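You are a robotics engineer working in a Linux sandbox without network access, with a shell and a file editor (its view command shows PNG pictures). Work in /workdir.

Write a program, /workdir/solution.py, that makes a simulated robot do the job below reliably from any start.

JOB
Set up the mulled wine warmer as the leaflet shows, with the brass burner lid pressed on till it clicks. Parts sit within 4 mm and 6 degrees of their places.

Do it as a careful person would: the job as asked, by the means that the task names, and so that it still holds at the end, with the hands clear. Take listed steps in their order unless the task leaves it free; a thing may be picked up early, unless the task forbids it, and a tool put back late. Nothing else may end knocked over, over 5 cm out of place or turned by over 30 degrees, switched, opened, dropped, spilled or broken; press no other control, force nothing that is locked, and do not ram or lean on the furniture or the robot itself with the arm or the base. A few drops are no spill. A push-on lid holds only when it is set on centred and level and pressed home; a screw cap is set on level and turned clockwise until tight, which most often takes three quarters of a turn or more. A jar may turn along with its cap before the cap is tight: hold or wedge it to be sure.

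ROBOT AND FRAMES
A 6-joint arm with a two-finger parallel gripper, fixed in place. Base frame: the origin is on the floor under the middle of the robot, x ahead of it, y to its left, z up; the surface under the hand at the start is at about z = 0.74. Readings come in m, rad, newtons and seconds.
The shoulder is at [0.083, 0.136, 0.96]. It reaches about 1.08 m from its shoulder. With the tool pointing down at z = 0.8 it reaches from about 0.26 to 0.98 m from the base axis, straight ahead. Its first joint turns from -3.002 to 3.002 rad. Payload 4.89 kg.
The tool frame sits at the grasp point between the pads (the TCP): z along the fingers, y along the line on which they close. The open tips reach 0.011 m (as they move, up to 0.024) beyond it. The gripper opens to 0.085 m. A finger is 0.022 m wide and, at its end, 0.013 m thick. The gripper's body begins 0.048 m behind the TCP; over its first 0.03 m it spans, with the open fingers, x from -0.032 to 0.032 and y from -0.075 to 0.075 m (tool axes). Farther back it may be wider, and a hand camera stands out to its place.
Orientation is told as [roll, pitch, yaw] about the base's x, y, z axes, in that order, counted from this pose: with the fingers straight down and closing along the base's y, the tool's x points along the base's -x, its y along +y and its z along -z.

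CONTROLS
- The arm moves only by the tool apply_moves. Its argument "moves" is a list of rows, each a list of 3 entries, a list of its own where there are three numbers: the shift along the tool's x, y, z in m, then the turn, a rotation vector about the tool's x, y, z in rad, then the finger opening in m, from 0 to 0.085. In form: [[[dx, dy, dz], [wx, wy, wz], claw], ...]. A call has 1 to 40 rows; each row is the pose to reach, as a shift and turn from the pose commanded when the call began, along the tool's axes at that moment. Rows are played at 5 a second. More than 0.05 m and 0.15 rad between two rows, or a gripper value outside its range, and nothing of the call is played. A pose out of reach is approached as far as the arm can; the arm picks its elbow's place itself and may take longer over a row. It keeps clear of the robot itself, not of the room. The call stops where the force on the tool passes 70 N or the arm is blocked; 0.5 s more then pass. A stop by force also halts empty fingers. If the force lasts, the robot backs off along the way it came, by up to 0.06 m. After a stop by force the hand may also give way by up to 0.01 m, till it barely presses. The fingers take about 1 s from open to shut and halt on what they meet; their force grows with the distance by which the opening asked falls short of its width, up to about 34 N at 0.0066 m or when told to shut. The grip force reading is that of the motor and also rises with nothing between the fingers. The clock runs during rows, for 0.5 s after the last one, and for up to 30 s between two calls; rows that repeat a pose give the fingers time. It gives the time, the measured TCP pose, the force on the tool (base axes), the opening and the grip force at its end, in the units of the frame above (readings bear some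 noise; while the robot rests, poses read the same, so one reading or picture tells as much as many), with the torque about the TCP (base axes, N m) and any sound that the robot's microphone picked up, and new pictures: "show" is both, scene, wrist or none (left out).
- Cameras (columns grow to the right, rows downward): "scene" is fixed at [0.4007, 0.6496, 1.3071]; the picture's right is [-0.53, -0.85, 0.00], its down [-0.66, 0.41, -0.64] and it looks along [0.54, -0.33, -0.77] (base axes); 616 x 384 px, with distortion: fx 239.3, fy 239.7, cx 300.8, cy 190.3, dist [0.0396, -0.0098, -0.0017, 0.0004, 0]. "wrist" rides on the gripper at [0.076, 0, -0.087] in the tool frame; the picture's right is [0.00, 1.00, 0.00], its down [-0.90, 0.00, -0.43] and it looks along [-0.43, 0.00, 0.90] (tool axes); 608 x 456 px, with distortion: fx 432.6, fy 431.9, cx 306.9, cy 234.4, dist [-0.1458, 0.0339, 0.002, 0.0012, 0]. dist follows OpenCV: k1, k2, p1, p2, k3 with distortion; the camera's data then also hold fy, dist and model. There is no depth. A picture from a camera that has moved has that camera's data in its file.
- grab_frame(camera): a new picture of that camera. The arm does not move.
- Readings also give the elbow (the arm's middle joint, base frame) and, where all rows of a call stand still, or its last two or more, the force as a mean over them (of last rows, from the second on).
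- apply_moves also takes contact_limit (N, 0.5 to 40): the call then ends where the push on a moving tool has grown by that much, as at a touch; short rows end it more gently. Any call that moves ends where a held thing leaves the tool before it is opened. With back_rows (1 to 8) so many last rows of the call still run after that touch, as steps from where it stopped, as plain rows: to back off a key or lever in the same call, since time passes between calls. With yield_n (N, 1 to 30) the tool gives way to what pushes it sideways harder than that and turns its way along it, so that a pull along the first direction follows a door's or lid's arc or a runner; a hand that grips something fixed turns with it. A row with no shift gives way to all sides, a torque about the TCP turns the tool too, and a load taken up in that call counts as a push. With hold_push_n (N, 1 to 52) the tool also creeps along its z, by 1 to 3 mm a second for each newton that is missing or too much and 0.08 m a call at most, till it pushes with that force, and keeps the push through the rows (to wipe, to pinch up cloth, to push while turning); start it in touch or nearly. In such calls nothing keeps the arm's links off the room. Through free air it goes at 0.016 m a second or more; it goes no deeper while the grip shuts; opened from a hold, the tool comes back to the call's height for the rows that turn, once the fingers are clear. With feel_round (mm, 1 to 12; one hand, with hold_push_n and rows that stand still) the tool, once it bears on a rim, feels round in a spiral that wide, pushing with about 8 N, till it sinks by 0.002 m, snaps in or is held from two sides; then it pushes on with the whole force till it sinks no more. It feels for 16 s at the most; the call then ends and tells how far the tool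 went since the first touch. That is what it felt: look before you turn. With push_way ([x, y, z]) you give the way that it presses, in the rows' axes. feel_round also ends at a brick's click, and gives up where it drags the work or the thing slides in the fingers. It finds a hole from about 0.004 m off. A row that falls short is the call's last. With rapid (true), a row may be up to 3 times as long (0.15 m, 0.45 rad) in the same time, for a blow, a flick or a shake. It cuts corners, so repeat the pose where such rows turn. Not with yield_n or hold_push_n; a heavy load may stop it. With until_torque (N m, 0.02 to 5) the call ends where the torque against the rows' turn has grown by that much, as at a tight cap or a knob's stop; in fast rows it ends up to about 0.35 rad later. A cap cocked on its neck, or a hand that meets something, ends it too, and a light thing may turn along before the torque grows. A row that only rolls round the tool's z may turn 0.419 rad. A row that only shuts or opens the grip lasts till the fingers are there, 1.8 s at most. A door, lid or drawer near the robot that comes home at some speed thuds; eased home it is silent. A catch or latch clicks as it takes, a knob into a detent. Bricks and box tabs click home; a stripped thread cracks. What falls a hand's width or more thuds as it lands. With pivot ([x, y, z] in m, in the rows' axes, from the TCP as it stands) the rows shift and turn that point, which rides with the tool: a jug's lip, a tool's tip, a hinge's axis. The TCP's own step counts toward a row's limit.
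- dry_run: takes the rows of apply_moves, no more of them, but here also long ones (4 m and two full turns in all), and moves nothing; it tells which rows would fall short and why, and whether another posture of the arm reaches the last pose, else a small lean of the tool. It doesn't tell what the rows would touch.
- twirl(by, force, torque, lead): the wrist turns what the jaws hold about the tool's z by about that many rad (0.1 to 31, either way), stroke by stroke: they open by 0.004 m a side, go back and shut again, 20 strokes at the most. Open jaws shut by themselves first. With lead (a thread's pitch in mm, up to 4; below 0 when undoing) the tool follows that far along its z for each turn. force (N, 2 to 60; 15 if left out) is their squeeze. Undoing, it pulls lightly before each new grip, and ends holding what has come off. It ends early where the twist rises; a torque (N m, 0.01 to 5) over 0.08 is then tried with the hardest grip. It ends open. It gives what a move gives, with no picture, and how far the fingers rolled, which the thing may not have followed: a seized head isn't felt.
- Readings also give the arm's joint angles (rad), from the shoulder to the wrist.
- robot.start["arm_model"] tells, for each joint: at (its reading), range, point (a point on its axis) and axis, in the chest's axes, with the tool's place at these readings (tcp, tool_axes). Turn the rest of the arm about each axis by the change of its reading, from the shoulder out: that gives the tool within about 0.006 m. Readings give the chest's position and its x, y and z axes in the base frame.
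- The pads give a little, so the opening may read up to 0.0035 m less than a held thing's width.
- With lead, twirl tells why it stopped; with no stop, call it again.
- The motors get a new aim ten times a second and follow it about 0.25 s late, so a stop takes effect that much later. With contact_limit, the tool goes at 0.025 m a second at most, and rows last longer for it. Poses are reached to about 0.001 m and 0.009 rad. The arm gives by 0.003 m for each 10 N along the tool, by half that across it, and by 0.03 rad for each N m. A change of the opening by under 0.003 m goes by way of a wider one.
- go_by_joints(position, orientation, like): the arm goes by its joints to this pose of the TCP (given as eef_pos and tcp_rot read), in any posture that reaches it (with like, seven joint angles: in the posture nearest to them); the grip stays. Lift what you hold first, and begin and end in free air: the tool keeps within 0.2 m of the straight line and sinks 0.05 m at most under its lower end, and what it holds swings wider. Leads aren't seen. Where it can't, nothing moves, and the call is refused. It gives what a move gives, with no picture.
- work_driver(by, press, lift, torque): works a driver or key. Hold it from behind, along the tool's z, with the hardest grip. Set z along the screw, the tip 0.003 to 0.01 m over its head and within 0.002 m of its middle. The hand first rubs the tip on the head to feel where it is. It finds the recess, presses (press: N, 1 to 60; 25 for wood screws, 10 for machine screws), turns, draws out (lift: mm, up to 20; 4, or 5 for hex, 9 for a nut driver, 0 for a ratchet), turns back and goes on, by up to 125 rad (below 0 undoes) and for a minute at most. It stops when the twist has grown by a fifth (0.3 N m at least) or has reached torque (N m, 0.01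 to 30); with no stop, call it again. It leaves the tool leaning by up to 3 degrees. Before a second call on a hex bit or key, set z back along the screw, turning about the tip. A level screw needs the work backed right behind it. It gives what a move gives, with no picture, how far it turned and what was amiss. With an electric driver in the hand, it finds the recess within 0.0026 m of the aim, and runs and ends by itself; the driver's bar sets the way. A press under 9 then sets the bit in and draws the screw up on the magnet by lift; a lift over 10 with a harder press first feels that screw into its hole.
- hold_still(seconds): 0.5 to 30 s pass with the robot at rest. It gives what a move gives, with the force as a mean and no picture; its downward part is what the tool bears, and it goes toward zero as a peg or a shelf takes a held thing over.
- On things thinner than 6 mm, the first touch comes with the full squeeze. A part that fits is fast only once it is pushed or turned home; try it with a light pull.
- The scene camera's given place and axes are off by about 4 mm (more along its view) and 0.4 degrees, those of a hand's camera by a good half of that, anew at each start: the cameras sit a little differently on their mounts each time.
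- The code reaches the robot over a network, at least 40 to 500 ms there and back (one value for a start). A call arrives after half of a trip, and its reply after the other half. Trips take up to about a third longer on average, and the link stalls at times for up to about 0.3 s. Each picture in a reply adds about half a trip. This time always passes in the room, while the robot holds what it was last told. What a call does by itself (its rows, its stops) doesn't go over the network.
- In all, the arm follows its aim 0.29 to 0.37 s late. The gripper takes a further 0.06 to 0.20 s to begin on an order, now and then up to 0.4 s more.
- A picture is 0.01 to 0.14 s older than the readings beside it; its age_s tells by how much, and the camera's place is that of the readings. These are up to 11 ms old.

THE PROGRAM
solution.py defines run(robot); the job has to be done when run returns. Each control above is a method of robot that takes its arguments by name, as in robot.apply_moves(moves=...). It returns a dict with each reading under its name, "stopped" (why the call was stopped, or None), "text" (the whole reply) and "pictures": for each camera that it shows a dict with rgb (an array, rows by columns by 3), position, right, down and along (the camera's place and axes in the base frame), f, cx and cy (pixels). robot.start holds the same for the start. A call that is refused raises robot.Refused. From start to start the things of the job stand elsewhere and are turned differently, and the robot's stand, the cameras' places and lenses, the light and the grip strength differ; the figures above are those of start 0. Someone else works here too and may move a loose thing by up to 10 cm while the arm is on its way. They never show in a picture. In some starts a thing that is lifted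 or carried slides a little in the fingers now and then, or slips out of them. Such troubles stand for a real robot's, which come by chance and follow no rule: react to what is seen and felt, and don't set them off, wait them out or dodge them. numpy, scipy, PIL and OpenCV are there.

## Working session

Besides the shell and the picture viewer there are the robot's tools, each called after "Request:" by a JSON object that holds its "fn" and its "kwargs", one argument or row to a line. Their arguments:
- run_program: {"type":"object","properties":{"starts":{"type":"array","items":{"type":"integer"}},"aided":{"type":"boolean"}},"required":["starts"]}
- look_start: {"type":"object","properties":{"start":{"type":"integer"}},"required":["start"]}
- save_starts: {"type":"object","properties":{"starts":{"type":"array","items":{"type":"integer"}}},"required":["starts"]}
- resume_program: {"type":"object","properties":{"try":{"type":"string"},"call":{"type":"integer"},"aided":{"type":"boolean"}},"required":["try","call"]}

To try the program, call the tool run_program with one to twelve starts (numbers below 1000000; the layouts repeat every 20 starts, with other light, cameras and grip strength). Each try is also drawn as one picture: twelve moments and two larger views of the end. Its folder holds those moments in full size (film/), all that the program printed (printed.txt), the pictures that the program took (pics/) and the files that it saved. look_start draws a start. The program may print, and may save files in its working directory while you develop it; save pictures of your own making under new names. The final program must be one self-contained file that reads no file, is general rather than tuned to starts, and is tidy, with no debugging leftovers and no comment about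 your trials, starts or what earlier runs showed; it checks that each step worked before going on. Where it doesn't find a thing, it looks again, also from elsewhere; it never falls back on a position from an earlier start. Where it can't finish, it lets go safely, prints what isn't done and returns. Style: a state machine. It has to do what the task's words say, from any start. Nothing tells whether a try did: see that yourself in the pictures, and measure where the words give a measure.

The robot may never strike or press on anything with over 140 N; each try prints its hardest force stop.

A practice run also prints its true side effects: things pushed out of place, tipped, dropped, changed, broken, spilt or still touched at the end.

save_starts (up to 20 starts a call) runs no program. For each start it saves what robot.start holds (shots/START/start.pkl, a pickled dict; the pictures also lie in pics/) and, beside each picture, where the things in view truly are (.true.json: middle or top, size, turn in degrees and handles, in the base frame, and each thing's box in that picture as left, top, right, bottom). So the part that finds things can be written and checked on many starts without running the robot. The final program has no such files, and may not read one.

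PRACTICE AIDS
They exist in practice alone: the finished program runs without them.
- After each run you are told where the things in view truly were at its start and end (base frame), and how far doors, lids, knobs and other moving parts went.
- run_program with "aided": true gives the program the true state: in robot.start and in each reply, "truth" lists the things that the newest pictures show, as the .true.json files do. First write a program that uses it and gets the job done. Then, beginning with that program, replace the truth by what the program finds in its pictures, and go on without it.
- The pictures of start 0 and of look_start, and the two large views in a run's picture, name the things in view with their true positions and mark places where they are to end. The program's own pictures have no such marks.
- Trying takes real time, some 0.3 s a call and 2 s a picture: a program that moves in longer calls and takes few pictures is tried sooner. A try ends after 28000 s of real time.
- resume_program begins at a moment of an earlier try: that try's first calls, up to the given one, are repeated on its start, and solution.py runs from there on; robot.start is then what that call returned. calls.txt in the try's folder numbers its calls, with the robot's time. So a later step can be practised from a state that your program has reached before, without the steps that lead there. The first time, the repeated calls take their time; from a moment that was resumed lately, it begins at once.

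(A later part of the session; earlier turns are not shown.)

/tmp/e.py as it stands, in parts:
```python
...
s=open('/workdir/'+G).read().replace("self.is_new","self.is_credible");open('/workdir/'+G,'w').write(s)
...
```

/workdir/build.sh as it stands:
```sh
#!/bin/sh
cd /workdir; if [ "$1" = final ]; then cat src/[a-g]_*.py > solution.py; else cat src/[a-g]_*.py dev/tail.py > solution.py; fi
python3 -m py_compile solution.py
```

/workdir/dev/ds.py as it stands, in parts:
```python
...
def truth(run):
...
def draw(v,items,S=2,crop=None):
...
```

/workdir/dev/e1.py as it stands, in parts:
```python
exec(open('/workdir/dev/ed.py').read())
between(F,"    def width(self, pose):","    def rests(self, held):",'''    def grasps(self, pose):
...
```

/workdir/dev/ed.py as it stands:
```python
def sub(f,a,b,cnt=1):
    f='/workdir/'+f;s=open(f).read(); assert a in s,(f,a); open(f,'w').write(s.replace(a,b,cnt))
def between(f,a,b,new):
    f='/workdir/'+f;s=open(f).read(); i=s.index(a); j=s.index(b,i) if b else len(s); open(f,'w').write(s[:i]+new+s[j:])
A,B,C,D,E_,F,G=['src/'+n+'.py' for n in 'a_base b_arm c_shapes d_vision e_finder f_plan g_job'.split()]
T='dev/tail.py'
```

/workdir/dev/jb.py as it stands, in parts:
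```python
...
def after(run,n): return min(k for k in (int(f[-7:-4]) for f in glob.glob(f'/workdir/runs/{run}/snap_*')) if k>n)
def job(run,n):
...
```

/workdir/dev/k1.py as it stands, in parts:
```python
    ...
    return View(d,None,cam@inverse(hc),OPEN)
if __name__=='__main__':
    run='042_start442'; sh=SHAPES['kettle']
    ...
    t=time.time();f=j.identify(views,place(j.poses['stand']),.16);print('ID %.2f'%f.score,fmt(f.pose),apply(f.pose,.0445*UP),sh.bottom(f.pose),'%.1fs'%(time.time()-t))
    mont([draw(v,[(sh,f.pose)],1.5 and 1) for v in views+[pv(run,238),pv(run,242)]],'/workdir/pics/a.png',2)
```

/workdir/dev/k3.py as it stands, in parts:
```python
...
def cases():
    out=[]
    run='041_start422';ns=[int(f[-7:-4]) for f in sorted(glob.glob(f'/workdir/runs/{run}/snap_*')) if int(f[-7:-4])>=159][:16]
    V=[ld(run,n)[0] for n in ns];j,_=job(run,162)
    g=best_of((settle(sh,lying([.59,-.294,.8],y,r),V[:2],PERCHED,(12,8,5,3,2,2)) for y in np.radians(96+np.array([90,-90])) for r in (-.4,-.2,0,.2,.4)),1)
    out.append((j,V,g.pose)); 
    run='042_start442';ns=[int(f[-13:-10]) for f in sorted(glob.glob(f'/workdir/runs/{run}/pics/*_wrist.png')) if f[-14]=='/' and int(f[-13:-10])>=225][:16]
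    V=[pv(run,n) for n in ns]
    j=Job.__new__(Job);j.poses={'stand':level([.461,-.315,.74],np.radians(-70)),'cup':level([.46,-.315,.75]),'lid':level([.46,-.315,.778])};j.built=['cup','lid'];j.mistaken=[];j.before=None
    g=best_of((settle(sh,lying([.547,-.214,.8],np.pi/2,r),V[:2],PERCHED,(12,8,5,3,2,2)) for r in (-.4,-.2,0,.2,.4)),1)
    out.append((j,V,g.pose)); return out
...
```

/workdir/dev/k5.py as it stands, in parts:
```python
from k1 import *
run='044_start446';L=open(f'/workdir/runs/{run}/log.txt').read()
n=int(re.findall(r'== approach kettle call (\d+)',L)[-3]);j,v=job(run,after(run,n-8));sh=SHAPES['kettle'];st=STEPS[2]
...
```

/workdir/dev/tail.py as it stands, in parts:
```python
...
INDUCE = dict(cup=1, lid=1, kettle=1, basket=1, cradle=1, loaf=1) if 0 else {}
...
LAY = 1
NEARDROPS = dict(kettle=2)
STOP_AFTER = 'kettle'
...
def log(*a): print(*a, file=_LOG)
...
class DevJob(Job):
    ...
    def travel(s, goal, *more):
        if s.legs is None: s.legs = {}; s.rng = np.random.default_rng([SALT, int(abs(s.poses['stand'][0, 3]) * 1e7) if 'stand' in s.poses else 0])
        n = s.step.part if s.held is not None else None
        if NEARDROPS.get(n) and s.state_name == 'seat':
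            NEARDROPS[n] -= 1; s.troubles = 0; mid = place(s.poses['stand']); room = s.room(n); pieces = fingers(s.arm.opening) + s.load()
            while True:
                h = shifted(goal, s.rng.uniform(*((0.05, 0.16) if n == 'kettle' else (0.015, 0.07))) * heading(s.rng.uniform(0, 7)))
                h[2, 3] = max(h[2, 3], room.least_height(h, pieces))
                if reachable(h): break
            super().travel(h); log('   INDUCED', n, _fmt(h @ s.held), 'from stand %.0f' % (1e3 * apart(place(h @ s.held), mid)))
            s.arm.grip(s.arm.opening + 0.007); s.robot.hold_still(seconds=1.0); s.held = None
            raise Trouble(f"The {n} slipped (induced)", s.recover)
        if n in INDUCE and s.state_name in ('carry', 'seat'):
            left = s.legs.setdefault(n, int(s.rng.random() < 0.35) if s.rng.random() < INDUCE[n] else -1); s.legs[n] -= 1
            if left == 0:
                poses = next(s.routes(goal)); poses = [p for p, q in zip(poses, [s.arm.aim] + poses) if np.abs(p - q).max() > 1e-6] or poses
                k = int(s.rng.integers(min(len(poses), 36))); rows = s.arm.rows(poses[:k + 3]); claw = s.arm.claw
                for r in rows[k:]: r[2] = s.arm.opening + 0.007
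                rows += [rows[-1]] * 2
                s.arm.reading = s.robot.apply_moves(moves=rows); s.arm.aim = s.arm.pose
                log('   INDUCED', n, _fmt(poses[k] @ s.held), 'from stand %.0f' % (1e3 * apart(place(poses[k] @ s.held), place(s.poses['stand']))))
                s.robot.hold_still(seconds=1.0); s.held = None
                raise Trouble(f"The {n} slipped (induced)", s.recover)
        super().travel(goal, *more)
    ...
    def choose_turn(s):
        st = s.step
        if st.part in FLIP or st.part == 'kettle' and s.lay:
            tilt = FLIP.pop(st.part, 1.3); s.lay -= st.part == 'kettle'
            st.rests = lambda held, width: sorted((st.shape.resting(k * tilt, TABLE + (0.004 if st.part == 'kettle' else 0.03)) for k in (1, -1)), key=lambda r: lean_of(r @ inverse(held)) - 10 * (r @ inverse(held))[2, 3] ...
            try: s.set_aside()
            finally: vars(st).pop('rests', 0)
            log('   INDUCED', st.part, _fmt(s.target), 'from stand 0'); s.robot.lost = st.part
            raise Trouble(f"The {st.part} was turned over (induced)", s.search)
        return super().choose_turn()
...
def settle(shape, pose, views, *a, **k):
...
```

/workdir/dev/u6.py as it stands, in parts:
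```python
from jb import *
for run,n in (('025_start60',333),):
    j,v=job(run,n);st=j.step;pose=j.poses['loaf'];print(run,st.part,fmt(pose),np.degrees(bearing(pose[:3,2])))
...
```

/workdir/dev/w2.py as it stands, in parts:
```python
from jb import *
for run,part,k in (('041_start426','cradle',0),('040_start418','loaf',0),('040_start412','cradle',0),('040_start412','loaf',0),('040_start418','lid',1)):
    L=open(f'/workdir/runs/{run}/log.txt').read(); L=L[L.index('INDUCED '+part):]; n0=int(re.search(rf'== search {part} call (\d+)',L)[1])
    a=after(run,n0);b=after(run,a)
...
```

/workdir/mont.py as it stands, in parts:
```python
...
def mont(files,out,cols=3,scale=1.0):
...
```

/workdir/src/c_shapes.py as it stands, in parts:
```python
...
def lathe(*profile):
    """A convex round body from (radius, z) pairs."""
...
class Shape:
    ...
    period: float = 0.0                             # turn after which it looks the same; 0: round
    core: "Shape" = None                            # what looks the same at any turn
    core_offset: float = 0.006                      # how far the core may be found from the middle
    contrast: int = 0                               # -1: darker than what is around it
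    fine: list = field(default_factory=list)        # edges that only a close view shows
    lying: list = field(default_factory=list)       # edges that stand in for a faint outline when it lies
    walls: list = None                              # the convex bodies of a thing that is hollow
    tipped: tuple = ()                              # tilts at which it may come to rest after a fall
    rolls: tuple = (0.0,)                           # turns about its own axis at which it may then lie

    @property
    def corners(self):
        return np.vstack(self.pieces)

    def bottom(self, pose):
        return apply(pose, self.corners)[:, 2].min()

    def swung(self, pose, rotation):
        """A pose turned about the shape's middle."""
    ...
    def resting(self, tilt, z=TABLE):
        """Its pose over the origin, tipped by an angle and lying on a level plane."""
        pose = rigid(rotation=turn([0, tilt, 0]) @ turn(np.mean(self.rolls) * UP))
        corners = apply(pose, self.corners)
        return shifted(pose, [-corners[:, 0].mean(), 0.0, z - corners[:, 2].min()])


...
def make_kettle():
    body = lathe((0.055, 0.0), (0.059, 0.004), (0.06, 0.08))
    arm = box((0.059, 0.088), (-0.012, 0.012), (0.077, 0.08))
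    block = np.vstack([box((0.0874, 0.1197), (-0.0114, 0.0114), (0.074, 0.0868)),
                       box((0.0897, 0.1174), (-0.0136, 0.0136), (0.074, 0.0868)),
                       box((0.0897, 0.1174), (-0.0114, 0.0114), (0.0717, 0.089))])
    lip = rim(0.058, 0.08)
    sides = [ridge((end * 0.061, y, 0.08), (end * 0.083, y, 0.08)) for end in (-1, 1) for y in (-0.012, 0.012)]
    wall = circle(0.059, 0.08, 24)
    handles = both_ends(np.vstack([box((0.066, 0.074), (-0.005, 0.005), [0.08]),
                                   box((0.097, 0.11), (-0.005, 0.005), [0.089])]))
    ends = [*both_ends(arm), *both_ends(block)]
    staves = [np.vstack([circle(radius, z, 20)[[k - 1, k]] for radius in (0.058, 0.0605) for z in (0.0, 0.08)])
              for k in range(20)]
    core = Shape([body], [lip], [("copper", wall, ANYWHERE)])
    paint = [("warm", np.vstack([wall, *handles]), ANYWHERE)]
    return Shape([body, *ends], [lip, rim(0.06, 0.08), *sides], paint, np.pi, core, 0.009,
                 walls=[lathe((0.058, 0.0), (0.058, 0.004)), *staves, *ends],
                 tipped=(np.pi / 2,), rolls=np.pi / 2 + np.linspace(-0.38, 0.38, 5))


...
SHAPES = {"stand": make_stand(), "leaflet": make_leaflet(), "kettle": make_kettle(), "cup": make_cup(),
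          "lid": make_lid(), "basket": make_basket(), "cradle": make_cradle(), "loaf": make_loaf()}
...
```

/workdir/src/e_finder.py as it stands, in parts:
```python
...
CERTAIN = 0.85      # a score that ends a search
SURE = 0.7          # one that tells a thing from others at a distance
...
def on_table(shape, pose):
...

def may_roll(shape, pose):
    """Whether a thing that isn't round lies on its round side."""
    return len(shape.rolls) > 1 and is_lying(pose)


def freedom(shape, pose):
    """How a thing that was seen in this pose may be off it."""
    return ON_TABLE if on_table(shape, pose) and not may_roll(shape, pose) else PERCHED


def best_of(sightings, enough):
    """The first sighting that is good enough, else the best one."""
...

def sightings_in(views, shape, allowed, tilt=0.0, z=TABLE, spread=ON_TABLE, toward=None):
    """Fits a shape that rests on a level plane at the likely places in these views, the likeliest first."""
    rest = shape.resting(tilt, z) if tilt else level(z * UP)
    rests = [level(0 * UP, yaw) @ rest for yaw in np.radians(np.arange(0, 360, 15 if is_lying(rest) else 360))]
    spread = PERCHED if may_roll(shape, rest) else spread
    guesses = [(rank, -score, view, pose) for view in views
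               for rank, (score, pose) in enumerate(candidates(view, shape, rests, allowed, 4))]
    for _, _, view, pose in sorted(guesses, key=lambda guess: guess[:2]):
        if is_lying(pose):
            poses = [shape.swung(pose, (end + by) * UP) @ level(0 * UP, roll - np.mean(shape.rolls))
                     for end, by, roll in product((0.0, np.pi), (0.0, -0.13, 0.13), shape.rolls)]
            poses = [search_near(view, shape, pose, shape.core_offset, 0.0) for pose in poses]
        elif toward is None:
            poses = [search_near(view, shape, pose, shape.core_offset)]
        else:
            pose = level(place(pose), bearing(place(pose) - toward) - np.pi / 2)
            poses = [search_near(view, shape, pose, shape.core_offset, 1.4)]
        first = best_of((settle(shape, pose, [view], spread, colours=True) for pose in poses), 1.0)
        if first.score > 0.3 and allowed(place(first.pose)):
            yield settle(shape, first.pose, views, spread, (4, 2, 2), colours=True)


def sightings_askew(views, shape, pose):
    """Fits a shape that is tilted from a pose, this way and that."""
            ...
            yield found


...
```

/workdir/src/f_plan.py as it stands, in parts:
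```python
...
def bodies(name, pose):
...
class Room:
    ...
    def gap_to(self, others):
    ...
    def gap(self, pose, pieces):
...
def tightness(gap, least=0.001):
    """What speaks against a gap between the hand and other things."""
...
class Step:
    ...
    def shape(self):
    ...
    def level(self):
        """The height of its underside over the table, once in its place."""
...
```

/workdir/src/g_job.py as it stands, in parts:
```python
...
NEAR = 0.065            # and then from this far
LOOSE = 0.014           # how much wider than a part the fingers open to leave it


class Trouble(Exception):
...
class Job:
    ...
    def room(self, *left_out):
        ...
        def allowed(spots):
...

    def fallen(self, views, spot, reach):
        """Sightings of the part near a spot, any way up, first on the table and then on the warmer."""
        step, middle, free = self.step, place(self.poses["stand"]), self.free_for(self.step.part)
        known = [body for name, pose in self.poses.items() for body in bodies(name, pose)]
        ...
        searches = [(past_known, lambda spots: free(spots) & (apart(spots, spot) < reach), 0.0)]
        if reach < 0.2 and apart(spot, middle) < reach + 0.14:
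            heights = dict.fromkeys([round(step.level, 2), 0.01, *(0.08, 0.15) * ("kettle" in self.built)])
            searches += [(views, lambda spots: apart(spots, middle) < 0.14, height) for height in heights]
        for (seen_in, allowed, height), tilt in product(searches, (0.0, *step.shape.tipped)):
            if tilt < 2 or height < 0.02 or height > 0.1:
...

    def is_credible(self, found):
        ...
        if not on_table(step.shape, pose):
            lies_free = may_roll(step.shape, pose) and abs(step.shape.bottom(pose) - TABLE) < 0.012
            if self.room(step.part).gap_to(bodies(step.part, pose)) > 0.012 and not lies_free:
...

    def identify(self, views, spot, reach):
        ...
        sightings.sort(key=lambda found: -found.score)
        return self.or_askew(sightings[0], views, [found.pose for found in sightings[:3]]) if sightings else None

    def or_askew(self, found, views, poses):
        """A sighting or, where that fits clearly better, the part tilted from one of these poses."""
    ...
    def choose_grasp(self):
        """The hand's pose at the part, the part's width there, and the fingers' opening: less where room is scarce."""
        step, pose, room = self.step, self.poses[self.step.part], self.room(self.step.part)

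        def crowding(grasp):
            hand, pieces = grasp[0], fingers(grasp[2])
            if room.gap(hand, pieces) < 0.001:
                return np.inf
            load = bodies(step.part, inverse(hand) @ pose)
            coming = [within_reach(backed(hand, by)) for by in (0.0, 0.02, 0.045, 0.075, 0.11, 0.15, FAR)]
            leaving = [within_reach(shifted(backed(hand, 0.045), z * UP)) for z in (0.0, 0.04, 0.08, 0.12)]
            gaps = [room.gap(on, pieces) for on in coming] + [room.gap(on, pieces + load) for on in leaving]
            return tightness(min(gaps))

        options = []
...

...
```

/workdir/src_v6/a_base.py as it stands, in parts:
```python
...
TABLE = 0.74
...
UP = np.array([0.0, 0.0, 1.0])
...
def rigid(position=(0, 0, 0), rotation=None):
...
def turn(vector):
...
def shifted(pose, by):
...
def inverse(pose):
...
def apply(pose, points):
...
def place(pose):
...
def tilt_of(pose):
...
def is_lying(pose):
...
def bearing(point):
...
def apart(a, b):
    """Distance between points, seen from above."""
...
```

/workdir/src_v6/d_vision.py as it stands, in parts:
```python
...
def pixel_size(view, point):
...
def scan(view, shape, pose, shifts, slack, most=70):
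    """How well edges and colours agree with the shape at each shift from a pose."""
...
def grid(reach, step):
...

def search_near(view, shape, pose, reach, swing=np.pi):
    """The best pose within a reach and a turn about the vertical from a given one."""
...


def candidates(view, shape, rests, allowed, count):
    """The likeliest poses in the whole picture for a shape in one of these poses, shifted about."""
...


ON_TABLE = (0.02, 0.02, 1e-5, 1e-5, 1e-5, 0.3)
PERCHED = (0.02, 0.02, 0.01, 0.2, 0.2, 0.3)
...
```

```bash
cd /workdir && python3 - <<'EOF'
exec(open('/workdir/dev/ed.py').read())
sub(G, '''        step, pose, room = self.step, self.poses[self.step.part], self.room(self.step.part)

        def crowding(grasp):''', '''        step, pose, room = self.step, self.poses[self.step.part], self.room(self.step.part)
        overlap = max(0.0, 0.003 - room.gap_to(bodies(step.part, pose)))

        def crowding(grasp):''')
sub(G, '''            load = bodies(step.part, inverse(hand) @ pose)
''', '')
sub(G, '''            gaps = [room.gap(on, pieces) for on in coming] + [room.gap(on, pieces + load) for on in leaving]
            return tightness(min(gaps))
''', '''            gaps = [room.gap_to(bodies(step.part, on @ inverse(hand) @ pose)) + overlap for on in leaving]
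            return tightness(min(gaps + [room.gap(on, pieces) for on in coming + leaving]))
''')
# shapes
sub(C, '''    rolls: tuple = (0.0,)                           # turns about its own axis at which it may then lie
''', '''    roll: float = 0.0                               # how it must be turned about its own axis to lie on its side
''')
sub(C, "turn(np.mean(self.rolls) * UP)", "turn(self.roll * UP)")
sub(C, '''                 walls=[lathe((0.058, 0.0), (0.058, 0.004)), *staves, *ends],
                 tipped=(np.pi / 2,), rolls=np.pi / 2 + np.linspace(-0.38, 0.38, 5))''',
'''                 walls=[lathe((0.058, 0.0), (0.058, 0.004)), *staves, *ends], tipped=(np.pi / 2,), roll=np.pi / 2)''')
sub(E_, '''def may_roll(shape, pose):
    """Whether a thing that isn't round lies on its round side."""
    return len(shape.rolls) > 1 and is_lying(pose)


''', '')
sub(E_, "    return ON_TABLE if on_table(shape, pose) and not may_roll(shape, pose) else PERCHED", "    return ON_TABLE if on_table(shape, pose) and not (shape.roll and is_lying(pose)) else PERCHED")
sub(G, "lies_free = may_roll(step.shape, pose) and abs(step.shape.bottom(pose) - TABLE) < 0.012", "lies_free = step.shape.roll and is_lying(pose) and abs(step.shape.bottom(pose) - TABLE) < 0.012")
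between(E_, "def sightings_in(", "def sightings_askew(", '''def sightings_in(views, shape, allowed, tilt=0.0, z=TABLE, spread=ON_TABLE, toward=None):
    """Fits a shape that rests on a level plane at the likely places in these views, the likeliest first."""
    rest = (shape.core or shape).resting(tilt, z) if tilt else level(z * UP)
    rests = [level(0 * UP, yaw) @ rest for yaw in np.radians(np.arange(0, 360, 15 if 0 < tilt < 3 else 360))]
    guesses = [(rank, -score, view, pose) for view in views
               for rank, (score, pose) in enumerate(candidates(view, shape, rests, allowed, 4))]
    reaches = (5, 3, 2, 2)
    for _, _, view, pose in sorted(guesses, key=lambda guess: guess[:2]):
        if 0 < tilt < 3:
            poses = search_tilted(view, shape, pose)
            spread, reaches = (PERCHED, (8, 5, 3, 2, 2)) if shape.period else (spread, reaches)
        elif toward is None:
            poses = [search_near(view, shape, pose, shape.core_offset)]
        else:
            pose = level(place(pose), bearing(place(pose) - toward) - np.pi / 2)
            poses = [search_near(view, shape, pose, shape.core_offset, 1.4)]
        first = best_of((settle(shape, pose, [view], spread, reaches, colours=True) for pose in poses), 1.0)
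        if first.score > 0.3 and allowed(place(first.pose)):
            yield settle(shape, first.pose, views, spread, (4, 2, 2), colours=True)


''')
between(D, "def search_near(", "def candidates(", '''def best_shifts(view, shape, poses, reach):
    """Each pose at the shift within a reach that suits it best; the best of them first."""
    pixel = pixel_size(view, place(poses[0]))
    step = max(2.5 * pixel, reach / 9)
    shifts, slack = grid(reach, step), int(np.clip(round(0.6 * step / pixel), 1, 6))
    scores = np.array([scan(view, shape, pose, shifts, slack) for pose in poses])
    return [shifted(poses[k], shifts[scores[k].argmax()]) for k in np.argsort(-scores.max(1), kind="stable")]


def search_near(view, shape, pose, reach, swing=np.pi):
    """The best pose within a reach and a turn about the vertical from a given one."""
    swing, step = min(swing, shape.period / 2), max(2.5 * pixel_size(view, place(pose)), reach / 9)
    yaws = np.arange(-swing, swing + 1e-6, np.clip(1.6 * step / np.abs(shape.corners[:, 0]).max(), 0.03, 0.15))
    return best_shifts(view, shape, [rigid(place(pose), turn(yaw * UP) @ pose[:3, :3]) for yaw in yaws], reach)[0]


def search_tilted(view, shape, pose):
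    """The best few poses near that of a tilted shape, also end for end and spun about its own axis."""
    ends, spins = (0.0, np.pi)[:1 + is_lying(pose)], np.arange(0, shape.period + 0.01, 0.2)
    poses = [shape.swung(pose, (end + by) * UP) @ level(0 * UP, spin)
             for end, by, spin in product(ends, (0.0, -0.13, 0.13), spins)]
    return best_shifts(view, shape, poses, shape.core_offset)[:6]


''')
sub(G, '''    def fallen(self, views, spot, reach):
        """Sightings of the part near a spot, any way up, first on the table and then on the warmer."""
''', '''    def fallen(self, views, spot, reach, tilts=None):
        """Sightings of the part near a spot, any way up, first on the table and then on the warmer."""
''')
sub(G, "product(searches, (0.0, *step.shape.tipped))", "product(searches, tilts or (0.0, *step.shape.tipped))")
EOF
cat > dev/k6.py <<'EOF'
from k1 import *
def case(run,part,pat,k=0):
    L=open(f'/workdir/runs/{run}/log.txt').read(); i=[m.start() for m in re.finditer(pat,L)][k]
    n0=int(re.findall(rf'== search {part} call (\d+)',L[:i])[-1]); spot=None
    m=re.findall(r'p=\[([^\]]*)\]',L[:L.rindex('== recover',0,i)]); spot=np.array(eval(m[-1]))
    a=after(run,n0);b=after(run,a);j,v=job(run,b);j.poses.pop(part,0);return j,[ld(run,a)[0],v],spot
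CASES=[('044_start442','kettle',r'LANDED kettle.*tilt 32'),('025_start60','kettle',r'LANDED kettle.*tilt 30'),('044_start443','kettle',r'LANDED kettle.*tilt 29'),('041_start426','cradle',r'LANDED cradle'),('044_start446','kettle',r'LANDED kettle.*tilt 89'),('041_start422','kettle',r'LANDED kettle')]
if __name__=='__main__':
    ims=[]
    for run,part,pat in CASES:
        j,views,spot=case(run,part,pat);T=views[0].truth.get(part) or views[1].truth[part];sh=SHAPES[part];print(run,T['centre'],T['tilt'],'spot',spot.round(3))
        best=None
        for tilts in (None,[0.55]):
            t=time.time();S=[]
            for f in j.fallen(views,spot,.16,tilts):
                S.append(f)
                if f.score>=CERTAIN: break
            S.sort(key=lambda f:-f.score);print('  ',tilts,[(round(f.score,2),int(1e3*np.linalg.norm(apply(f.pose,T['size'][2]/2*UP)-T['centre'])),int(np.degrees(tilt_of(f.pose)))) for f in S[:4]],'%.0fs'%(time.time()-t))
            best=best_of(S+[best]*bool(best),1)
            if best and best.score>=SURE: break
        ims+=[draw(v,[(sh,best.pose)] if best else [],1) for v in views]
    mont(ims,'/workdir/pics/a.png',4,.6)
EOF
cd dev && python3 k6.py
```

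```text
044_start442 [0.544, -0.467, 0.806] 32 spot [ 0.49  -0.425  0.999]
   None [(0.25, 70, 89)] 41s
   [0.55] [(0.78, 1, 31), (0.78, 1, 31)] 23s
025_start60 [0.443, 0.163, 0.805] 30 spot [0.538 0.187 0.988]
   None [(0.51, 11, 94), (0.5, 11, 94), (0.37, 31, 12), (0.36, 28, 0)] 37s
   [0.55] [(0.88, 0, 30)] 2s
044_start443 [0.741, -0.03, 0.805] 29 spot [0.814 0.013 1.004]
   None [(0.41, 19, 6), (0.38, 2, 92), (0.36, 9, 91), (0.32, 18, 90)] 39s
   [0.55] [(0.87, 1, 29)] 2s
041_start426 [0.52, -0.359, 0.909] 46 spot [ 0.541 -0.334  0.96 ]
   None [(0.39, 4, 178), (0.38, 148, 175)] 31s
   [0.55] [(0.43, 187, 53), (0.42, 39, 41)] 42s
044_start446 [0.625, -0.495, 0.8] 89 spot [ 0.642 -0.358  1.002]
   None [(0.36, 71, 95), (0.35, 47, 88), (0.33, 22, 90), (0.31, 13, 91)] 41s
   [0.55] [(0.28, 11, 33)] 23s
041_start422 [0.59, -0.294, 0.8] 89 spot [ 0.607 -0.211  0.975]
   None [(0.9, 0, 89)] 11s
```

View /workdir/pics/a.png

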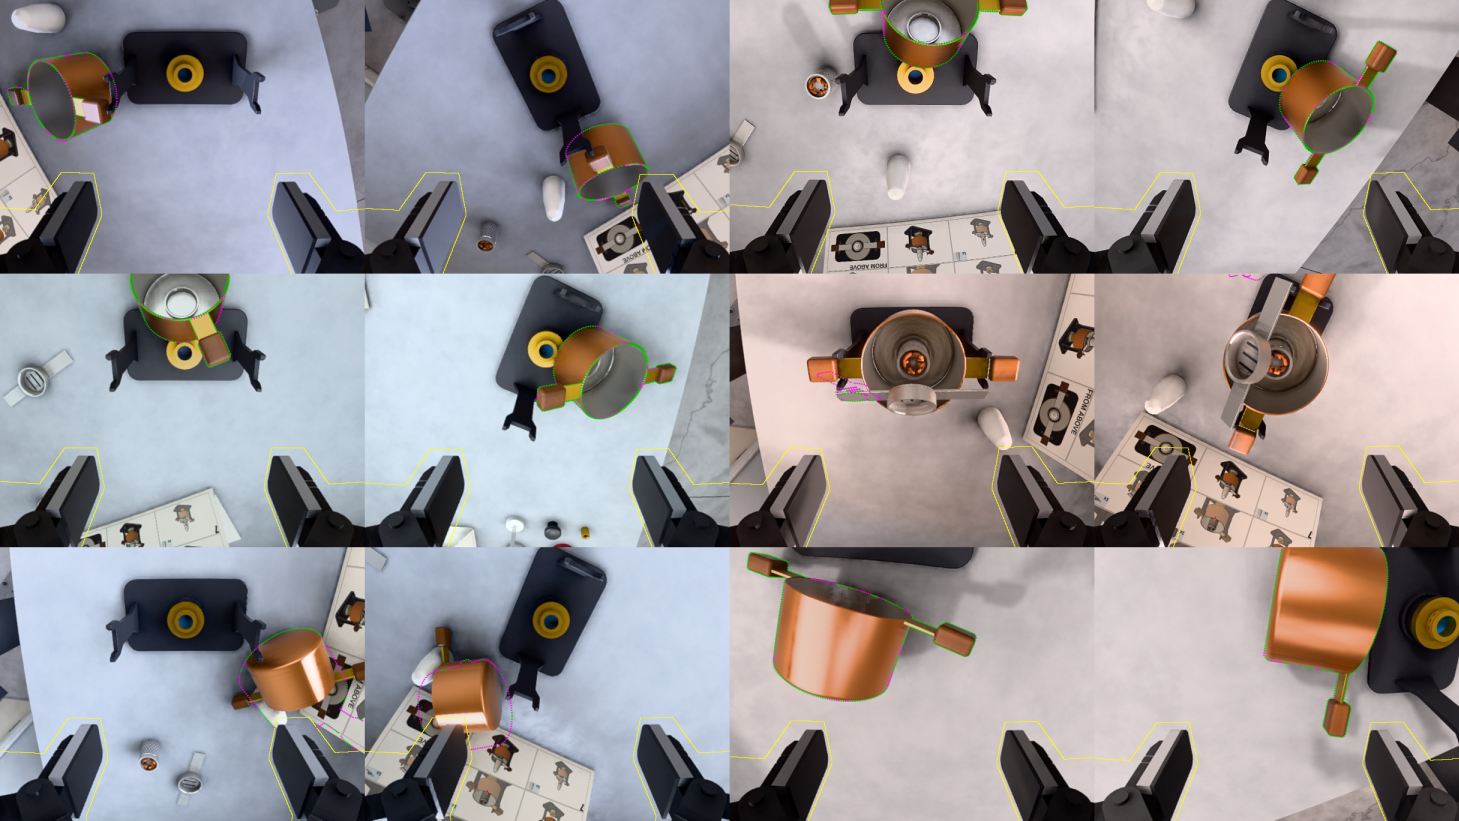

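```bash
cd /workdir && python3 - <<'EOF'
exec(open('/workdir/dev/ed.py').read())
sub(G, '''        if reach < 0.2 and apart(spot, middle) < reach + 0.14:
''', '''        around = 0.115 + step.shape.corners[:, 0].max()
        if reach < 0.2 and apart(spot, middle) < reach + around:
''')
sub(G, "lambda spots: apart(spots, middle) < 0.14, height)", "lambda spots: apart(spots, middle) < around, height)")
EOF
cd dev && sed -i 's/for tilts in (None,\[0.55\]):/for tilts in (None,[0.55],[0.85]):/; s/for run,part,pat in CASES:/for run,part,pat in CASES[3:5]:/' k6.py && python3 k6.py
cat > k7.py <<'EOF'
from k6 import *
j,views,spot=case(*CASES[3]);sh=SHAPES['cradle'];T=views[0].truth['cradle'];mid=place(j.poses['stand'])
for tilt in (.55,.7,.85):
  for v in views:
    rest=sh.core.resting(tilt,TABLE+.15);rests=[level(0*UP,y)@rest for y in np.radians(np.arange(0,360,15))]
    c=candidates(v,sh,rests,lambda s:apart(s,mid)<.2,8)
    print(tilt,[(round(s,2),int(1e3*np.linalg.norm(apply(p,.0087*UP)-T['centre'])),int(np.degrees(bearing(p[:3,2])))) for s,p in c])
print(T)
EOF
python3 k7.py | sed 's/np.float64//g'
```

```text
041_start426 [0.52, -0.359, 0.909] 46 spot [ 0.541 -0.334  0.96 ]
   None [(0.39, 4, 178), (0.38, 148, 175)] 20s
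   [0.55] [(0.43, 187, 53), (0.42, 39, 41)] 32s
   [0.85] [(0.81, 0, 46), (0.81, 0, 46), (0.6, 177, 68), (0.36, 179, 51)] 29s
044_start446 [0.625, -0.495, 0.8] 89 spot [ 0.642 -0.358  1.002]
   None [(0.83, 1, 89), (0.83, 1, 89), (0.82, 1, 89), (0.82, 1, 89)] 43s
0.55 [((0.56), 173, -45), ((0.51), 49, 165), ((0.48), 49, -30), ((0.43), 10, -120), ((0.42), 198, -75), ((0.41), 192, 119), ((0.38), 67, -90), ((0.37), 113, 135)]
0.55 [((0.68), 4, -165), ((0.56), 156, 14), ((0.52), 23, -30), ((0.48), 203, 150), ((0.45), 141, -45), ((0.45), 49, -120), ((0.44), 212, -120), ((0.43), 48, -30)]
0.7 [((0.61), 172, -14), ((0.5), 5, -135), ((0.5), 50, 165), ((0.49), 46, -105), ((0.45), 179, 119), ((0.41), 190, 119), ((0.4), 155, -59), ((0.4), 196, -45)]
0.7 [((0.71), 5, -120), ((0.57), 147, -45), ((0.55), 145, -45), ((0.55), 182, -45), ((0.54), 147, -59), ((0.54), 209, -45), ((0.52), 167, -45), ((0.5), 50, -135)]
0.85 [((0.62), 177, -45), ((0.62), 7, -135), ((0.61), 204, 135), ((0.54), 179, -59), ((0.53), 195, -45), ((0.49), 54, 105), ((0.48), 56, -30), ((0.44), 135, -45)]
0.85 [((0.75), 6, -135), ((0.66), 145, -45), ((0.58), 183, -59), ((0.56), 50, -120), ((0.55), 133, -45), ((0.51), 198, 180), ((0.5), 99, -45), ((0.48), 167, 150)]
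{'name': 'sugar cradle', 'centre': [0.52, -0.359, 0.909], 'size': [0.171, 0.055, 0.017], 'yaw': 142.0, 'tilt': 46, 'foot_top_z': [0.882, 0.936]}
```

```bash
cd /workdir && python3 - <<'EOF'
exec(open('/workdir/dev/ed.py').read())
sub(G, '''        return self.or_askew(sightings[0], views, [found.pose for found in sightings[:3]]) if sightings else None
''', '''        best = self.or_askew(sightings[0], views, [found.pose for found in sightings[:3]]) if sightings else None
        if self.step.shape.period and (best is None or best.score < SURE):
            return next((found for found in self.fallen(views, spot, reach, LEANING) if found.score >= SURE), best)
        return best
''')
sub(G, '''LOOSE = 0.014           # how much wider than a part the fingers open to leave it
''', '''LOOSE = 0.014           # how much wider than a part the fingers open to leave it
LEANING = (0.55, 0.85)  # tilts at which a long part is sought when it isn't found at rest
''')
between(T, "        if NEARDROPS.get(n) and s.state_name == 'seat':", "        if n in INDUCE and s.state_name", '''        if NEARDROPS.get(n) and s.state_name == 'seat': NEARDROPS[n] -= 1; s.troubles = 0; INDUCE[n] = 0; s.legs[n] = 0
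''')
sub(T, "FLIP.pop(st.part, 1.3)", "FLIP.pop(st.part, 1.52)")
sub(T, "NEARDROPS = dict(kettle=2)", "NEARDROPS = dict(kettle=3)")
EOF
./build.sh
```

```text
(no output)
```

Request:
{"fn": "run_program", "kwargs": {
  "starts": [442,440,445,446,448],
  "aided": true
}}

```text
start 442: the program ran to its end; ended at 683 s after 347 calls; force stops 0; side effects: none; picture: runs/045_start442/film.png
truly, at the start (base frame, m): iron warmer stand middle [0.461, -0.315, 0.825], turned -70.0 degrees; fuel cup middle [0.532, -0.521, 0.757], turned -125.0 degrees; copper kettle middle [0.714, -0.185, 0.784], turned 172.0 degrees; spice basket middle [0.299, -0.653, 0.769], turned -130.0 degrees; sugar cradle middle [0.43, -0.813, 0.748], turned 128.0 degrees; sugar loaf middle [0.451, -0.547, 0.791], turned -126.0 degrees; brass burner lid middle [0.349, -0.422, 0.751], turned 143.0 degrees
truly, at the end (base frame, m): iron warmer stand middle [0.461, -0.315, 0.825], turned -70.0 degrees; copper kettle middle [0.462, -0.316, 0.857], turned -70.0 degrees; spice basket middle [0.299, -0.653, 0.769], turned -130.0 degrees; sugar cradle middle [0.43, -0.813, 0.748], turned 128.0 degrees; sugar loaf middle [0.451, -0.547, 0.791], turned -126.0 degrees
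The cup slipped out of the fingers.
The kettle was turned over (induced).
The kettle slipped (induced).
The kettle was set down for a new hold.
The kettle slipped (induced).
The kettle was set down for a new hold.
The kettle slipped (induced).
The mulled wine warmer is set up.

start 440: the program ran to its end; ended at 838 s after 419 calls; force stops 0; side effects: none; picture: runs/045_start440/film.png
truly, at the start (base frame, m): iron warmer stand middle [0.527, 0.148, 0.825], turned 91.0 degrees; fuel cup middle [0.633, -0.074, 0.757], turned 119.0 degrees; copper kettle middle [0.571, 0.544, 0.784], turned 140.0 degrees; spice basket middle [0.543, 0.0, 0.769], turned 68.0 degrees; sugar cradle middle [0.69, -0.226, 0.748], turned -43.0 degrees; sugar loaf middle [0.713, 0.119, 0.791], turned -86.0 degrees; brass burner lid middle [0.399, 0.03, 0.751], turned 148.0 degrees
truly, at the end (base frame, m): iron warmer stand middle [0.527, 0.148, 0.825], turned 91.0 degrees; fuel cup middle [0.526, 0.149, 0.767], turned -174.0 degrees; copper kettle middle [0.527, 0.148, 0.857], turned 91.0 degrees; spice basket middle [0.543, 0.0, 0.769], turned 68.0 degrees; sugar cradle middle [0.618, -0.245, 0.748], turned -43.0 degrees; sugar loaf middle [0.713, 0.119, 0.791], turned -86.0 degrees
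The kettle was turned over (induced).
The kettle slipped (induced).
The kettle was set down for a new hold.
The kettle slipped (induced).
The fingers didn't get round the kettle.
The fingers didn't get round the kettle.
The kettle has moved.
The fingers didn't get round the kettle.
The kettle isn't where it was.
The kettle was set down for a new hold.
The kettle slipped (induced).
The kettle was set down for a new hold.
The mulled wine warmer is set up.

start 445: the program ran to its end; ended at 852 s after 489 calls; force stops 0; side effects: ww kettle was dropped, not set down; picture: runs/045_start445/film.png
truly, at the start (base frame, m): iron warmer stand middle [0.291, -0.568, 0.825], turned -65.0 degrees; fuel cup middle [0.11, -0.388, 0.757], turned 154.0 degrees; copper kettle middle [0.56, -0.489, 0.784], turned -139.0 degrees; spice basket middle [0.099, -0.747, 0.769], turned 27.0 degrees; sugar cradle middle [0.025, -0.633, 0.748], turned 157.0 degrees; sugar loaf middle [-0.123, -0.765, 0.791], turned -18.0 degrees; brass burner lid middle [0.057, -0.504, 0.751], turned 77.0 degrees
truly, at the end (base frame, m): iron warmer stand middle [0.291, -0.568, 0.825], turned -65.0 degrees; copper kettle middle [0.291, -0.569, 0.857], turned 115.0 degrees; spice basket middle [0.099, -0.747, 0.769], turned 27.0 degrees; sugar cradle middle [0.025, -0.633, 0.748], turned 157.0 degrees; sugar loaf middle [-0.123, -0.765, 0.791], turned -18.0 degrees; leaflet middle [0.305, -0.934, 0.873], turned 172.0 degrees
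The lid isn't between the fingers.
The lid has moved.
The lid needs another hold.
The lid was set down for a new hold.
The kettle was turned over (induced).
The kettle slipped (induced).
The kettle was set down for a new hold.
The kettle slipped (induced).
The kettle was set down for a new hold.
The kettle slipped (induced).
The kettle was set down for a new hold.
The mulled wine warmer is set up.

start 446: the program ran to its end; ended at 454 s after 215 calls; force stops 0; side effects: none; picture: runs/045_start446/film.png
truly, at the start (base frame, m): iron warmer stand middle [0.542, -0.333, 0.825], turned -39.0 degrees; fuel cup middle [0.386, -0.435, 0.757], turned -47.0 degrees; copper kettle middle [0.768, -0.192, 0.784], turned 66.0 degrees; spice basket middle [0.315, -0.497, 0.769], turned -136.0 degrees; sugar cradle middle [0.315, -0.627, 0.748], turned 37.0 degrees; sugar loaf middle [0.568, -0.533, 0.791], turned -27.0 degrees; brass burner lid middle [0.47, -0.658, 0.751], turned 141.0 degrees
truly, at the end (base frame, m): iron warmer stand middle [0.542, -0.333, 0.825], turned -39.0 degrees; fuel cup middle [0.543, -0.333, 0.767], turned -30.0 degrees; copper kettle middle [0.542, -0.333, 0.857], turned 141.0 degrees; spice basket middle [0.315, -0.497, 0.769], turned -136.0 degrees; sugar cradle middle [0.315, -0.626, 0.748], turned 37.0 degrees; sugar loaf middle [0.568, -0.533, 0.791], turned -27.0 degrees; brass burner lid middle [0.543, -0.333, 0.789], turned 115.0 degrees; leaflet middle [0.813, -0.535, 0.873], turned -135.0 degrees
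The kettle was turned over (induced).
The kettle was set down for a new hold.
The kettle slipped (induced).
The mulled wine warmer is set up.

start 448: the program ran to its end; ended at 917 s after 449 calls; force stops 0; side effects: none; picture: runs/045_start448/film.png
truly, at the start (base frame, m): iron warmer stand middle [0.51, -0.363, 0.825], turned 142.0 degrees; fuel cup middle [0.463, -0.659, 0.757], turned 148.0 degrees; copper kettle middle [0.807, -0.331, 0.784], turned 34.0 degrees; spice basket middle [0.523, -0.727, 0.769], turned 101.0 degrees; sugar cradle middle [0.6, -0.545, 0.748], turned -105.0 degrees; sugar loaf middle [0.588, -0.775, 0.791], turned -93.0 degrees; brass burner lid middle [0.347, -0.563, 0.751], turned -138.0 degrees
truly, at the end (base frame, m): iron warmer stand middle [0.51, -0.363, 0.825], turned 142.0 degrees; copper kettle middle [0.51, -0.363, 0.857], turned 143.0 degrees; spice basket middle [0.523, -0.727, 0.769], turned 101.0 degrees; sugar cradle middle [0.6, -0.545, 0.748], turned -105.0 degrees; sugar loaf middle [0.588, -0.775, 0.791], turned -93.0 degrees
The cup slipped out of the fingers.
The lid isn't between the fingers.
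The lid has moved.
The kettle was turned over (induced).
The kettle slipped (induced).
The kettle was set down for a new hold.
The kettle slipped out of the fingers.
The kettle slipped out of the fingers.
The kettle slipped (induced).
The kettle slipped (induced).
The mulled wine warmer is set up.
```

```bash
cd /workdir/runs; for r in 045_*; do echo "#### $r"; grep -E "INDUCED|LANDED|FOUND|GRASP|TROUBLE" $r/log.txt | grep -E "kettle|NOTE" | grep -v "induced)" | grep -v "lean 0.00"| cut -c1-150 | head -42; done
```

```text
#### 045_start440
   INDUCED kettle [555.5 586.9 802.7] yaw 30.0 tilt 87.1 from stand 0
   LANDED kettle [0.589, 0.588, 0.784] foot 0.74 tilt 0
   FOUND kettle [589.5 588.7 740. ] yaw 11.8 tilt 0.0  TRUE [0.589, 0.588] foot 0.74 yaw -168.0 tilt 0
   INDUCED kettle [527.4 148.8 886.2] yaw -89.1 tilt 0.0 from stand 0
   LANDED kettle [0.527, 0.146, 0.867] foot 0.809 tilt 7
   FOUND kettle [527.5 151.9 822.9] yaw -88.8 tilt 6.6  TRUE [0.527, 0.146] foot 0.809 yaw 91.0 tilt 7
   GRASP kettle lean 0.11 roll 0.08 width 5.2 claw 29.2
!! TROUBLE The kettle was set down for a new hold
   FOUND kettle [628.5 348.2 740. ] yaw -59.6 tilt 0.0  TRUE [0.628, 0.348] foot 0.74 yaw 120.0 tilt 0
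   INDUCED kettle [467.4 148.9 910.8] yaw -89.0 tilt 0.0 from stand 60
   LANDED kettle [0.451, 0.159, 0.808] foot 0.722 tilt 38
   FOUND kettle [479.9 155.8 772.8] yaw -28.7 tilt 39.0  TRUE [0.451, 0.159] foot 0.722 yaw 90.0 tilt 38
   GRASP kettle lean 0.41 roll -0.20 width 5.2 claw 29.2
!! TROUBLE The fingers didn't get round the kettle
   GRASP kettle lean 0.54 roll -0.07 width 5.2 claw 29.2
!! TROUBLE The fingers didn't get round the kettle
   GRASP kettle lean 0.38 roll 0.03 width 5.2 claw 29.2
!! TROUBLE The kettle has moved
   GRASP kettle lean 0.75 roll -0.37 width 5.2 claw 29.2
!! TROUBLE The fingers didn't get round the kettle
   GRASP kettle lean 0.72 roll -0.26 width 5.2 claw 29.2
!! TROUBLE The kettle isn't where it was
   FOUND kettle [462.6 121.5 766. ] yaw -102.5 tilt 30.2  TRUE [0.439, 0.121] foot 0.725 yaw 81.0 tilt 30
   GRASP kettle lean 0.32 roll -0.28 width 5.2 claw 29.2
!! TROUBLE The kettle was set down for a new hold
   FOUND kettle [677.6 -51.3 740. ] yaw 30.1 tilt 0.0  TRUE [0.677, -0.052] foot 0.74 yaw 30.0 tilt 0
   INDUCED kettle [567.6 122.2 930. ] yaw 91.0 tilt 0.0 from stand 48
   LANDED kettle [0.618, 0.094, 0.791] foot 0.73 tilt 7
   FOUND kettle [612.8  94.1 747.4] yaw 37.3 tilt 7.5  TRUE [0.618, 0.094] foot 0.73 yaw 38.0 tilt 7
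   GRASP kettle lean 0.13 roll 0.01 width 5.2 claw 29.2
!! TROUBLE The kettle was set down for a new hold
   FOUND kettle [678.3 -52.2 740. ] yaw 29.8 tilt 0.0  TRUE [0.678, -0.053] foot 0.74 yaw 30.0 tilt 0
#### 045_start442
   INDUCED kettle [ 638.3 -402.8  802.7] yaw -30.0 tilt 87.1 from stand 0
   LANDED kettle [0.676, -0.409, 0.784] foot 0.74 tilt 0
   FOUND kettle [ 676.5 -408.8  740. ] yaw -1.1 tilt 0.0  TRUE [0.676, -0.409] foot 0.74 yaw 179.0 tilt 0
   INDUCED kettle [ 516.3 -292.5  911.5] yaw -70.3 tilt 0.1 from stand 60
   LANDED kettle [0.519, -0.27, 0.809] foot 0.71 tilt 40
   FOUND kettle [ 496.1 -288.7  775.9] yaw 99.6 tilt 40.3  TRUE [0.519, -0.27] foot 0.71 yaw 111.0 tilt 40
   GRASP kettle lean 0.70 roll 0.24 width 5.2 claw 29.2
!! TROUBLE The kettle was set down for a new hold
   FOUND kettle [ 660.3 -264.6  740. ] yaw 60.1 tilt 0.0  TRUE [0.66, -0.264] foot 0.74 yaw 60.0 tilt 0
   INDUCED kettle [ 436.1 -410.6  930.5] yaw 109.9 tilt 0.3 from stand 99
   LANDED kettle [0.401, -0.411, 0.791] foot 0.732 tilt 8
   FOUND kettle [ 406.6 -408.8  747.8] yaw 79.9 tilt 7.2  TRUE [0.401, -0.411] foot 0.732 yaw -100.0 tilt 8
   GRASP kettle lean 0.13 roll 0.03 width 5.2 claw 29.2
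!! TROUBLE The kettle was set down for a new hold
   FOUND kettle [ 660.  -315.2  740. ] yaw -60.0 tilt 0.0  TRUE [0.66, -0.315] foot 0.74 yaw -60.0 tilt 0
   INDUCED kettle [ 460.2 -314.8  861. ] yaw -70.2 tilt 0.0 from stand 0
   LANDED kettle [0.462, -0.316, 0.857] foot 0.813 tilt 0
   FOUND kettle [ 461.9 -316.4  813. ] yaw -70.0 tilt 0.0  TRUE [0.462, -0.316] foot 0.813 yaw -70.0 tilt 0
#### 045_start445
   INDUCED kettle [  68.9 -429.6  802.7] yaw -150.0 tilt 87.1 from stand 0
   LANDED kettle [0.047, -0.479, 0.784] foot 0.74 tilt 0
   FOUND kettle [  46.9 -479.5  740. ] yaw 19.1 tilt 0.0  TRUE [0.047, -0.479] foot 0.74 yaw 19.0 tilt 0
   INDUCED kettle [ 237.6 -594.2  911.6] yaw 114.6 tilt 0.1 from stand 60
   LANDED kettle [0.219, -0.592, 0.808] foot 0.722 tilt 39
   FOUND kettle [ 247.1 -585.2  775.1] yaw -64.2 tilt 39.6  TRUE [0.219, -0.592] foot 0.722 yaw 110.0 tilt 39
   GRASP kettle lean 0.69 roll -0.36 width 5.2 claw 29.2
!! TROUBLE The kettle was set down for a new hold
   FOUND kettle [ 440.6 -469.   740. ] yaw 0.2 tilt 0.0  TRUE [0.441, -0.469] foot 0.74 yaw -180.0 tilt 0
   INDUCED kettle [ 344.2 -540.9  911.7] yaw -65.4 tilt 0.0 from stand 60
   LANDED kettle [0.353, -0.529, 0.809] foot 0.721 tilt 41
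   FOUND kettle [ 327.4 -545.7  775.8] yaw 108.6 tilt 41.9  TRUE [0.353, -0.529] foot 0.721 yaw 115.0 tilt 41
   GRASP kettle lean 0.73 roll -0.55 width 5.2 claw 29.2
!! TROUBLE The kettle was set down for a new hold
   FOUND kettle [ 442.  -468.3  740. ] yaw -89.8 tilt 0.0  TRUE [0.442, -0.468] foot 0.74 yaw 90.0 tilt 0
   INDUCED kettle [ 226.9 -663.8  928.6] yaw -65.4 tilt 0.0 from stand 115
   LANDED kettle [0.249, -0.691, 0.791] foot 0.731 tilt 7
   FOUND kettle [ 253.4 -687.8  746.1] yaw 84.1 tilt 7.1  TRUE [0.249, -0.691] foot 0.731 yaw 84.0 tilt 7
   GRASP kettle lean 0.12 roll 0.00 width 5.2 claw 29.2
!! TROUBLE The kettle was set down for a new hold
   FOUND kettle [ 490.6 -568.   740. ] yaw -60.3 tilt 0.0  TRUE [0.491, -0.568] foot 0.74 yaw 120.0 tilt 0
#### 045_start446
   INDUCED kettle [ 535.8 -682.3  802.7] yaw 90.0 tilt 87.1 from stand 0
   LANDED kettle [0.342, -0.693, 0.8] foot 0.727 tilt 89
   FOUND kettle [ 386.3 -691.   799.5] yaw -172.3 tilt 89.4  TRUE [0.342, -0.693] foot 0.727 yaw 92.0 tilt 89
   GRASP kettle lean 0.11 roll -0.01 width 80.0 claw 104.0
!! TROUBLE The kettle was set down for a new hold
   FOUND kettle [ 678.  -208.4  740. ] yaw 27.8 tilt 0.0  TRUE [0.678, -0.209] foot 0.74 yaw -152.0 tilt 0
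   INDUCED kettle [ 541.9 -332.3  861. ] yaw -38.8 tilt 0.0 from stand 0
   LANDED kettle [0.542, -0.333, 0.857] foot 0.813 tilt 0
   FOUND kettle [ 542.2 -333.1  813. ] yaw -38.9 tilt 0.0  TRUE [0.542, -0.333] foot 0.813 yaw 141.0 tilt 0
#### 045_start448
   INDUCED kettle [ 688.7 -400.4  802.7] yaw -30.0 tilt 87.1 from stand 0
   LANDED kettle [0.754, -0.384, 0.784] foot 0.74 tilt 0
   FOUND kettle [ 754.2 -383.9  740. ] yaw 10.6 tilt 0.0  TRUE [0.754, -0.384] foot 0.74 yaw 11.0 tilt 0
   INDUCED kettle [ 549.7 -316.4  912.4] yaw -37.6 tilt 0.1 from stand 60
   LANDED kettle [0.559, -0.304, 0.808] foot 0.734 tilt 38
   FOUND kettle [ 541.5 -324.9  774.1] yaw 143.1 tilt 38.2  TRUE [0.559, -0.304] foot 0.734 yaw -38.0 tilt 38
   GRASP kettle lean 0.67 roll -0.42 width 5.2 claw 29.2
!! TROUBLE The kettle was set down for a new hold
   FOUND kettle [ 711.  -311.7  740. ] yaw -60.1 tilt 0.0  TRUE [0.711, -0.312] foot 0.74 yaw -60.0 tilt 0
!! TROUBLE The kettle slipped out of the fingers
   LANDED kettle [0.712, -0.31, 0.784] foot 0.74 tilt 0
   FOUND kettle [ 712.7 -309.6  740. ] yaw -56.9 tilt 0.0  TRUE [0.712, -0.31] foot 0.74 yaw -57.0 tilt 0
!! TROUBLE The kettle slipped out of the fingers
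   LANDED kettle [0.711, -0.309, 0.784] foot 0.74 tilt 0
   FOUND kettle [ 711.1 -308.2  740. ] yaw -56.2 tilt 0.0  TRUE [0.711, -0.309] foot 0.74 yaw -56.0 tilt 0
   INDUCED kettle [ 526.7 -426.3  930.1] yaw -37.4 tilt 0.1 from stand 66
   LANDED kettle [0.388, -0.494, 0.784] foot 0.74 tilt 0
   FOUND kettle [ 388.6 -493.4  740. ] yaw 58.1 tilt 0.0  TRUE [0.388, -0.494] foot 0.74 yaw 58.0 tilt 0
   INDUCED kettle [ 462.8 -434.3  841.9] yaw 142.6 tilt 0.1 from stand 86
   LANDED kettle [0.457, -0.473, 0.784] foot 0.74 tilt 0
   FOUND kettle [ 457.4 -472.   740. ] yaw 87.5 tilt 0.0  TRUE [0.457, -0.473] foot 0.74 yaw 87.0 tilt 0
```

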